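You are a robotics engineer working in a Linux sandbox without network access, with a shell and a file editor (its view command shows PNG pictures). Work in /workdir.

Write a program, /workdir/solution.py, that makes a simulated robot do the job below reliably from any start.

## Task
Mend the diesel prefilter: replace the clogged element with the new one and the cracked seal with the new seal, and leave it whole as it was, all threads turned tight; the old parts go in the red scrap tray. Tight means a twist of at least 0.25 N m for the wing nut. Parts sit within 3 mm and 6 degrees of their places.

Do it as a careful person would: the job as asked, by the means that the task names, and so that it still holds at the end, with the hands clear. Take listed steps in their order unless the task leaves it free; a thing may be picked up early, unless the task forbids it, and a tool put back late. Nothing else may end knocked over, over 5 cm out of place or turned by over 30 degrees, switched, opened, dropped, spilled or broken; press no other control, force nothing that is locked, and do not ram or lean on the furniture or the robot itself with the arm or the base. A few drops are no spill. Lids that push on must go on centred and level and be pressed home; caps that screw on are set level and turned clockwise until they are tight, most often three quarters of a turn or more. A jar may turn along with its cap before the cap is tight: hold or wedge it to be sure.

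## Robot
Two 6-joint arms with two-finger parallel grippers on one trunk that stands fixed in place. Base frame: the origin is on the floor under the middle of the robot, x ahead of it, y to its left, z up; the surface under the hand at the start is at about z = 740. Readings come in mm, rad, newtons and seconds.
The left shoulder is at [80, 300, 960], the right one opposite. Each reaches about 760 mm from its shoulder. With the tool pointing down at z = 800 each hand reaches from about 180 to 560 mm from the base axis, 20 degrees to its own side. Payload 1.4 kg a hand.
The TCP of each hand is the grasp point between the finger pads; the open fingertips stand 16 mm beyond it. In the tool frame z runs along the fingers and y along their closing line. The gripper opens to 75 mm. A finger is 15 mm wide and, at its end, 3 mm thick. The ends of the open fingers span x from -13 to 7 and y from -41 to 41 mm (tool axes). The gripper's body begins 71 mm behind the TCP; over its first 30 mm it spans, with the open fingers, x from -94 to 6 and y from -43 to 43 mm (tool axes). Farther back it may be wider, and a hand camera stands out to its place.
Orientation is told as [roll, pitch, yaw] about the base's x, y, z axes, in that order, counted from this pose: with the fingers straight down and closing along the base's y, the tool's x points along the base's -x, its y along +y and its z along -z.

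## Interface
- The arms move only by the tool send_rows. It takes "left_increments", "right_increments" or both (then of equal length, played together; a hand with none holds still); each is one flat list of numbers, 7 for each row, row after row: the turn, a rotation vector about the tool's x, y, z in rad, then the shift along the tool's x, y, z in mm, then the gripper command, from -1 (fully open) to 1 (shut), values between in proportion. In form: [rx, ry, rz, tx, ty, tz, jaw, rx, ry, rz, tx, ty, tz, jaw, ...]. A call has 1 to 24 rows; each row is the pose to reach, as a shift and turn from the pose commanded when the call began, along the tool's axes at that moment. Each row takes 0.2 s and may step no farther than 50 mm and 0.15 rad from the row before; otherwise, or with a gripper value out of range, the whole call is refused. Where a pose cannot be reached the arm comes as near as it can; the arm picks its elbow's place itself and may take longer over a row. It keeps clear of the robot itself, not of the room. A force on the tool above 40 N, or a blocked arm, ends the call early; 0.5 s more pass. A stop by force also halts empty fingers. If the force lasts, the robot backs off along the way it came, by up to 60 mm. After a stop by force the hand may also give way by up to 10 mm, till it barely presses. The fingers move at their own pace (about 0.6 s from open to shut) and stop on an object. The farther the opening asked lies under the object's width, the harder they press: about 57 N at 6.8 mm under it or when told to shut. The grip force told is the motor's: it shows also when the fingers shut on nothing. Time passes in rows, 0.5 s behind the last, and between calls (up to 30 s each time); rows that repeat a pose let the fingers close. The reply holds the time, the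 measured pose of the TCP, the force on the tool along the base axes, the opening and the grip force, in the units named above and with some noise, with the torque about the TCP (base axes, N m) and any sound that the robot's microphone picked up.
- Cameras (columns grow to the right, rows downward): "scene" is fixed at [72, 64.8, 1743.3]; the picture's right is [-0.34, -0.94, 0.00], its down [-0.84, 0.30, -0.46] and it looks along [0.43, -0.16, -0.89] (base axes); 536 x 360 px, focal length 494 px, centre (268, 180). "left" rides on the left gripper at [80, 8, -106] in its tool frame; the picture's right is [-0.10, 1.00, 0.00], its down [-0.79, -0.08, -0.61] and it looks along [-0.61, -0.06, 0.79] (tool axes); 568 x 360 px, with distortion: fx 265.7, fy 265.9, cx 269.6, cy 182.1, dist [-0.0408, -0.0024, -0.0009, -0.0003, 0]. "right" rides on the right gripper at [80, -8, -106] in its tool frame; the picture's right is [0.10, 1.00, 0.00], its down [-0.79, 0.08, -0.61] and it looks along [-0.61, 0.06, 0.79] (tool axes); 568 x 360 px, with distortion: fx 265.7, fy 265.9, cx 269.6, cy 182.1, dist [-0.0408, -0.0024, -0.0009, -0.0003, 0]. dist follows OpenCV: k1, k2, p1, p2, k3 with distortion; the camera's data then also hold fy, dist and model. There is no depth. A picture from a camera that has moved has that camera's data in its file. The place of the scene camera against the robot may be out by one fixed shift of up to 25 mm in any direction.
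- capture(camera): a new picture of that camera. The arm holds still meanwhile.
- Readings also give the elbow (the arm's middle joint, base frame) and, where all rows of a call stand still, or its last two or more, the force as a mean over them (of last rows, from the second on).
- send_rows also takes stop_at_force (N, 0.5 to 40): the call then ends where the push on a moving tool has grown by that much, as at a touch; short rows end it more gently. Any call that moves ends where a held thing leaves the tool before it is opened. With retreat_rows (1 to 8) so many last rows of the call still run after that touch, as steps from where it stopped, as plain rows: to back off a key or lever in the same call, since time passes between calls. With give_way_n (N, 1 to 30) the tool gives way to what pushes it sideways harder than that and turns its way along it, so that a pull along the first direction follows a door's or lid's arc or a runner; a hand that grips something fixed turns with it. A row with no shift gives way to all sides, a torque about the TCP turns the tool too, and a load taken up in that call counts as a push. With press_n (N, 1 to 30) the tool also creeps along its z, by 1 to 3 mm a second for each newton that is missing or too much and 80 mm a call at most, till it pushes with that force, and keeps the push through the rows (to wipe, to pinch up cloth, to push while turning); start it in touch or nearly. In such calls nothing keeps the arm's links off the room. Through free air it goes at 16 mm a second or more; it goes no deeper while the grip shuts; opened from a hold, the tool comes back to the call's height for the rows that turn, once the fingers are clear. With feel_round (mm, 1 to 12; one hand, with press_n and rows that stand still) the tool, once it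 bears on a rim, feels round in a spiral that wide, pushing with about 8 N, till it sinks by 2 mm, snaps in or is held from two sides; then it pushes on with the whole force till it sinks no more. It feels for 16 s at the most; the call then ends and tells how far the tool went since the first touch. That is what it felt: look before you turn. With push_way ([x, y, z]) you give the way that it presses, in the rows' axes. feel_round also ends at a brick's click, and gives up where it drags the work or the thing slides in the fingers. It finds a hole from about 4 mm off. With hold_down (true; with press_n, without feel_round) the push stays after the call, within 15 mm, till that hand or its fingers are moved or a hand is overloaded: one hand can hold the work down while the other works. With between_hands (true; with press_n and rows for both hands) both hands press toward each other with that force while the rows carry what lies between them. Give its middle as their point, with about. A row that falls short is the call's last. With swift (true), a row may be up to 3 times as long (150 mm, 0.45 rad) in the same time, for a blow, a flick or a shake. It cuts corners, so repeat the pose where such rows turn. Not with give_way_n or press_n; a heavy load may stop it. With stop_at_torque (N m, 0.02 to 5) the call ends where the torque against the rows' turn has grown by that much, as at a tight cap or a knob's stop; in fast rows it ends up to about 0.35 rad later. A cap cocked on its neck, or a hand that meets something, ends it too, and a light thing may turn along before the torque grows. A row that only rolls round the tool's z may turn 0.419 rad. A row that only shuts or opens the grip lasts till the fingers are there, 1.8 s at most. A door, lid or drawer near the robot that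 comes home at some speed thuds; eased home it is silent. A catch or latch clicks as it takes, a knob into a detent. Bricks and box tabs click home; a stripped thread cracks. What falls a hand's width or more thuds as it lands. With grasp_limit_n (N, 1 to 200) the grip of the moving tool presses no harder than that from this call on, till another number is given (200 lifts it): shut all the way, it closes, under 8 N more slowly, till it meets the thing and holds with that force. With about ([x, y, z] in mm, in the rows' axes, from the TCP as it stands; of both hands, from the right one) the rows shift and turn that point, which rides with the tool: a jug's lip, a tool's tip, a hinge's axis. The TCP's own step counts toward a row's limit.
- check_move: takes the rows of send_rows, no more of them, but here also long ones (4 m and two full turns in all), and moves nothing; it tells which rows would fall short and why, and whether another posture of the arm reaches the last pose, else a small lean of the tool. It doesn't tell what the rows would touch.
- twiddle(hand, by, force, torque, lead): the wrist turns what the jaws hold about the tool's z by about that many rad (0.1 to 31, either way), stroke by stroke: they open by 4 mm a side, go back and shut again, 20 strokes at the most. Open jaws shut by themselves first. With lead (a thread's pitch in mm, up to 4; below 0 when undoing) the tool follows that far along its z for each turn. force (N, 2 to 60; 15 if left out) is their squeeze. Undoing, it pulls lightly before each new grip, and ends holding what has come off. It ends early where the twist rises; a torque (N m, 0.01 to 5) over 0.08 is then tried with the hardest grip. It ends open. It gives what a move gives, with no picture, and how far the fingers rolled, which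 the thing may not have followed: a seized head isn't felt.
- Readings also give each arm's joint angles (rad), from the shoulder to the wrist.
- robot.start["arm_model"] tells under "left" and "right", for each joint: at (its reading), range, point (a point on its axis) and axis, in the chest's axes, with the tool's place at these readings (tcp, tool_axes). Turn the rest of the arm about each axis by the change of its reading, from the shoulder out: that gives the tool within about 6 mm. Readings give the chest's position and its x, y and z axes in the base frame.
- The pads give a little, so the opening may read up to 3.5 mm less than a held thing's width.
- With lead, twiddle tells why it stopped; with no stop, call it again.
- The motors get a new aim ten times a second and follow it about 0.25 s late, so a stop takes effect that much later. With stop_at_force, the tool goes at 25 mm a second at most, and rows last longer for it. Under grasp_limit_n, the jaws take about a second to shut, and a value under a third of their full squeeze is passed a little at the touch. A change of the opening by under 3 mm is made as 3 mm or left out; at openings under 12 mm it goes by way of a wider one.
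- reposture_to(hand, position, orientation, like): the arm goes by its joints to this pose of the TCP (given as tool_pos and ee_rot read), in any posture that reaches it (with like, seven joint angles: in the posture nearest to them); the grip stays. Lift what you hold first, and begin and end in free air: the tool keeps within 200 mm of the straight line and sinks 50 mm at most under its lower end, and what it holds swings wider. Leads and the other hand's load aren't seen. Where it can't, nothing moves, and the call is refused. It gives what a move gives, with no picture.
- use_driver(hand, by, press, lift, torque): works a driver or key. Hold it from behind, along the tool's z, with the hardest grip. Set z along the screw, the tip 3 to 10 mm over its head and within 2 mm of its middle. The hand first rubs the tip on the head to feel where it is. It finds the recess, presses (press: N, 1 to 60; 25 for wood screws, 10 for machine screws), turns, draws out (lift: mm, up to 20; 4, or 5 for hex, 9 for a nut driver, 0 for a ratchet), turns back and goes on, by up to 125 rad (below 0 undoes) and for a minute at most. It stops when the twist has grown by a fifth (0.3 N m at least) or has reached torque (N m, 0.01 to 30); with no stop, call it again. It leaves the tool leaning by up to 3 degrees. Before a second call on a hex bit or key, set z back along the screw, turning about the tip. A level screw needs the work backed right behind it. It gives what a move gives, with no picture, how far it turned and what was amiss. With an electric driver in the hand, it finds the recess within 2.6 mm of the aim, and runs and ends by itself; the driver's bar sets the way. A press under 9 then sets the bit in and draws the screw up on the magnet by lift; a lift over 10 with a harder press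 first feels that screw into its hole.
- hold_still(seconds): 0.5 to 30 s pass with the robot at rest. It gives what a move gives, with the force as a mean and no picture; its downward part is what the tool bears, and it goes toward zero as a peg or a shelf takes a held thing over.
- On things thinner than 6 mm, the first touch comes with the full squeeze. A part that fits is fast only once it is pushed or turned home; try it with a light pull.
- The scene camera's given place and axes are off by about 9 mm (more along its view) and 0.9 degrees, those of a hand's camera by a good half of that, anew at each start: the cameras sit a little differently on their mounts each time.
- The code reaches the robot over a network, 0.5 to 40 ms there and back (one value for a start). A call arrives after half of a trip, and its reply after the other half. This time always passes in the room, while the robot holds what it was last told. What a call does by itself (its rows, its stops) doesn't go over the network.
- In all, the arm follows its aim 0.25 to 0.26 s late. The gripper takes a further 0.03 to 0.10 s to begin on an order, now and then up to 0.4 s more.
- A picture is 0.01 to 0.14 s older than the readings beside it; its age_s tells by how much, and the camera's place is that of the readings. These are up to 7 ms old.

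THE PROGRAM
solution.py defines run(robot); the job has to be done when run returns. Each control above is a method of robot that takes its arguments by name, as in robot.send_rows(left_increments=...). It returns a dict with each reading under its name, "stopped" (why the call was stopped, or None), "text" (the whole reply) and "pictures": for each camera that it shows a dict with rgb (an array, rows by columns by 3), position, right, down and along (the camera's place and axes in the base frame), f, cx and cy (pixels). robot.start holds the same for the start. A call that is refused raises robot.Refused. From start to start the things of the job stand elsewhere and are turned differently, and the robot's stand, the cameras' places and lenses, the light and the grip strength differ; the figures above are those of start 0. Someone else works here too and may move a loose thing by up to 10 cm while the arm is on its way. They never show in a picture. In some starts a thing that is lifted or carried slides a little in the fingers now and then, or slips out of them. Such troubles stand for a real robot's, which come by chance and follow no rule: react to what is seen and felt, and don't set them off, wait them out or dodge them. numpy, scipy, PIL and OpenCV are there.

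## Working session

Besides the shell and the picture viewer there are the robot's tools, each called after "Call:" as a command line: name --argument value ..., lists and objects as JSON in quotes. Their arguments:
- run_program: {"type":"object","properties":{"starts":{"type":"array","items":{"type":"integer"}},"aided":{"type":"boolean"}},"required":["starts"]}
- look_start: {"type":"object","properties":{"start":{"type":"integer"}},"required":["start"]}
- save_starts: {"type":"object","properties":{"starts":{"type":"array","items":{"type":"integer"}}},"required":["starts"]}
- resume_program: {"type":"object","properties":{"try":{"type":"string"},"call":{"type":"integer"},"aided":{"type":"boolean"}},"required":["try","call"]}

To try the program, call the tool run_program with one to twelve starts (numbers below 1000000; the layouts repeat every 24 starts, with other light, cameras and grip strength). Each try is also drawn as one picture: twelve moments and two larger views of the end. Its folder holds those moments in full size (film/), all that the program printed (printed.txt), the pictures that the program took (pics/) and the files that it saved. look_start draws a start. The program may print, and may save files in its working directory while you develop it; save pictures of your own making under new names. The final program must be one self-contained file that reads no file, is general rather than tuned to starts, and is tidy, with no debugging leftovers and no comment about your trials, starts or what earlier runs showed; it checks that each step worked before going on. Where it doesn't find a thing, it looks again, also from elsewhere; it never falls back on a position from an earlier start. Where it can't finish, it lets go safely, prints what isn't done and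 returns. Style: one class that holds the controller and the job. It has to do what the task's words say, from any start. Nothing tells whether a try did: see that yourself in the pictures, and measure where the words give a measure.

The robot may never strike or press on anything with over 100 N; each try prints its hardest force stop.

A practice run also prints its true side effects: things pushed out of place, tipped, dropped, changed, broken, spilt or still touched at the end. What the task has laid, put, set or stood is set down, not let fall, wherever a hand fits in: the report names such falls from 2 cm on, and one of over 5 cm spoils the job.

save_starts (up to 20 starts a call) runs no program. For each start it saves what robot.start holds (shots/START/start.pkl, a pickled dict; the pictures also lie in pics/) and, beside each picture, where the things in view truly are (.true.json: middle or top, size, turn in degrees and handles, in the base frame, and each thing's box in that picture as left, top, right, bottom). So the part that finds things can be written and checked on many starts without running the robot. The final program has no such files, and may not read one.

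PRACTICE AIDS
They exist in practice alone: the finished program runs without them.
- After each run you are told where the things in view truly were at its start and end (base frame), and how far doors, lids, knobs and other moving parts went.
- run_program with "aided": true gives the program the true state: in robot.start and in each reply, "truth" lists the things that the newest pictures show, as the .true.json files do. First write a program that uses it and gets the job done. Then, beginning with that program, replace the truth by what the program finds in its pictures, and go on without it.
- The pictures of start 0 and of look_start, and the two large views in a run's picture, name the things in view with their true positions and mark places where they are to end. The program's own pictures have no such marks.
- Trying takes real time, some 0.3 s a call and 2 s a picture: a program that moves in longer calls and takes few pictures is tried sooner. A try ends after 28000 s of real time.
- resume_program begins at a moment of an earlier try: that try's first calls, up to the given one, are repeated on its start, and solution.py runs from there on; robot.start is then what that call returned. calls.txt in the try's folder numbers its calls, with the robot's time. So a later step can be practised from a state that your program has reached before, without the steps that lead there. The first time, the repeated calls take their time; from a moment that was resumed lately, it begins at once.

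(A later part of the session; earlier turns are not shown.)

View /tmp/m.png

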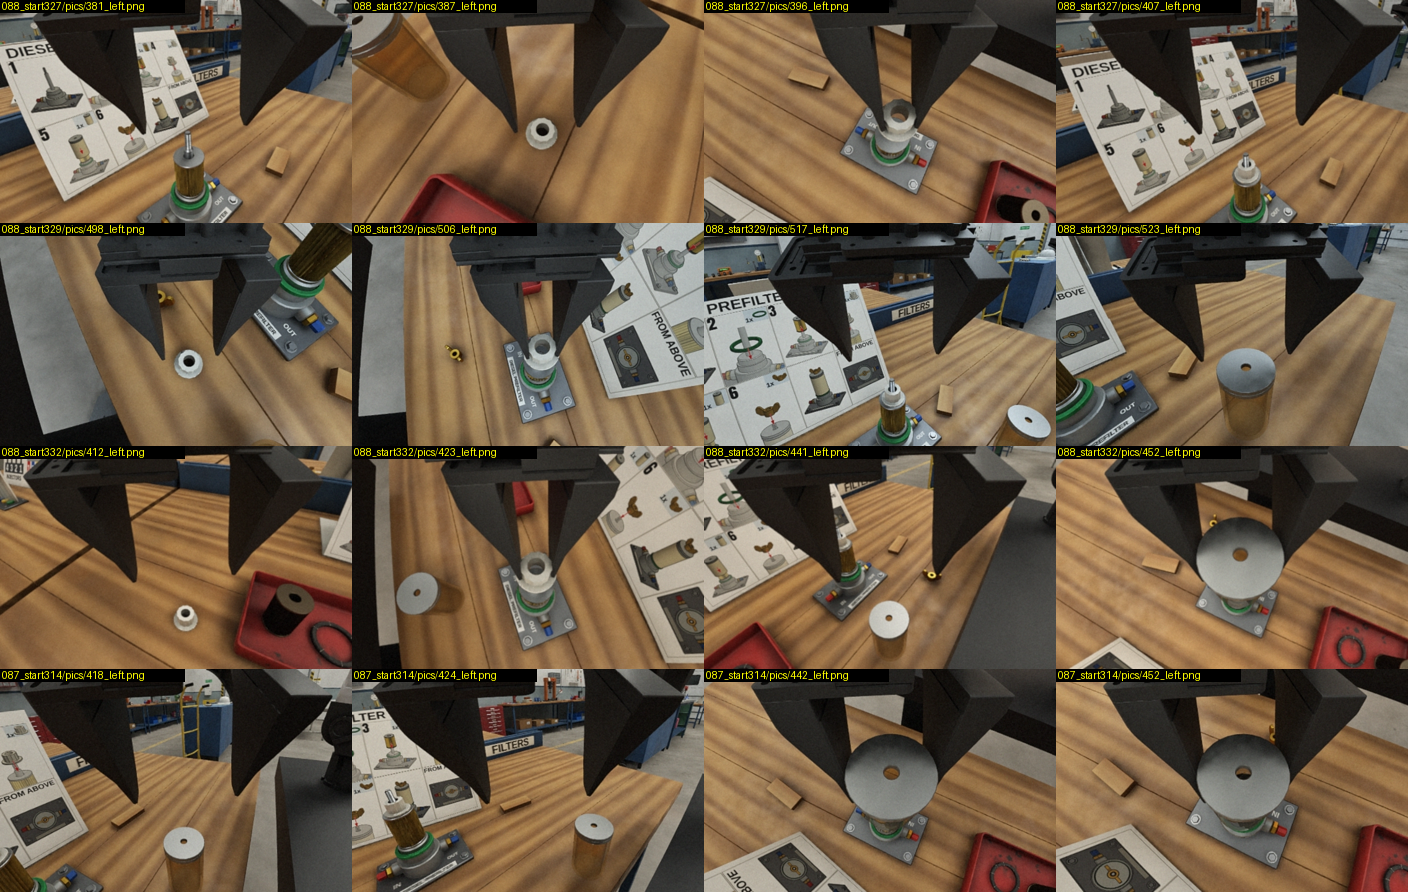

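```bash
cd /workdir && grep -n -i -E "left the tool|thud|leant|blocked" runs/08[78]_start*/calls.txt | cut -c1-170 | head -30; ls runs/088_start324/pics | grep png | cut -c1-5 | tr '\n' ' '; python3 dev/mont.py -c 2 -r runs/088_start332/pics/438_left.png runs/088_start332/pics/441_left.png
```

```text
000_l 000_r 000_s 005_l 008_l 012_l 015_l 019_l 023_l 026_l 030_l 036_r 040_r 043_r 047_r 050_r 054_r 057_r 061_r 065_r 088_r 116_r 138_r 148_r 152_r 155_r 165_r 176_r 180_r 183_r 193_r 204_r 208_r 211_r 215_r 225_r 234_r 237_r 250_r 254_r 257_r 261_l 273_l 276_l 285_l 288_l 292_r 295_r 304_r 307_r 310_r 321_r 325_r 334_r 349_r 365_r 368_r 372_r 382_r 393_r 396_r 399_r 408_r 419_r 422_r 425_r 435_r 438_r 446_r 455_r 458_r 461_r 469_r 474_r 481_r 484_r 504_r 522_r 537_r 564_r 567_r 570_r 573_r 576_r 
```

View /tmp/m.png

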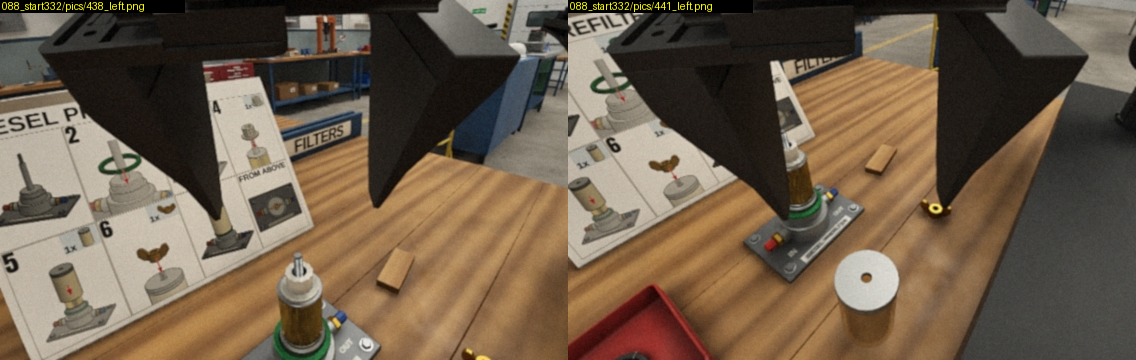

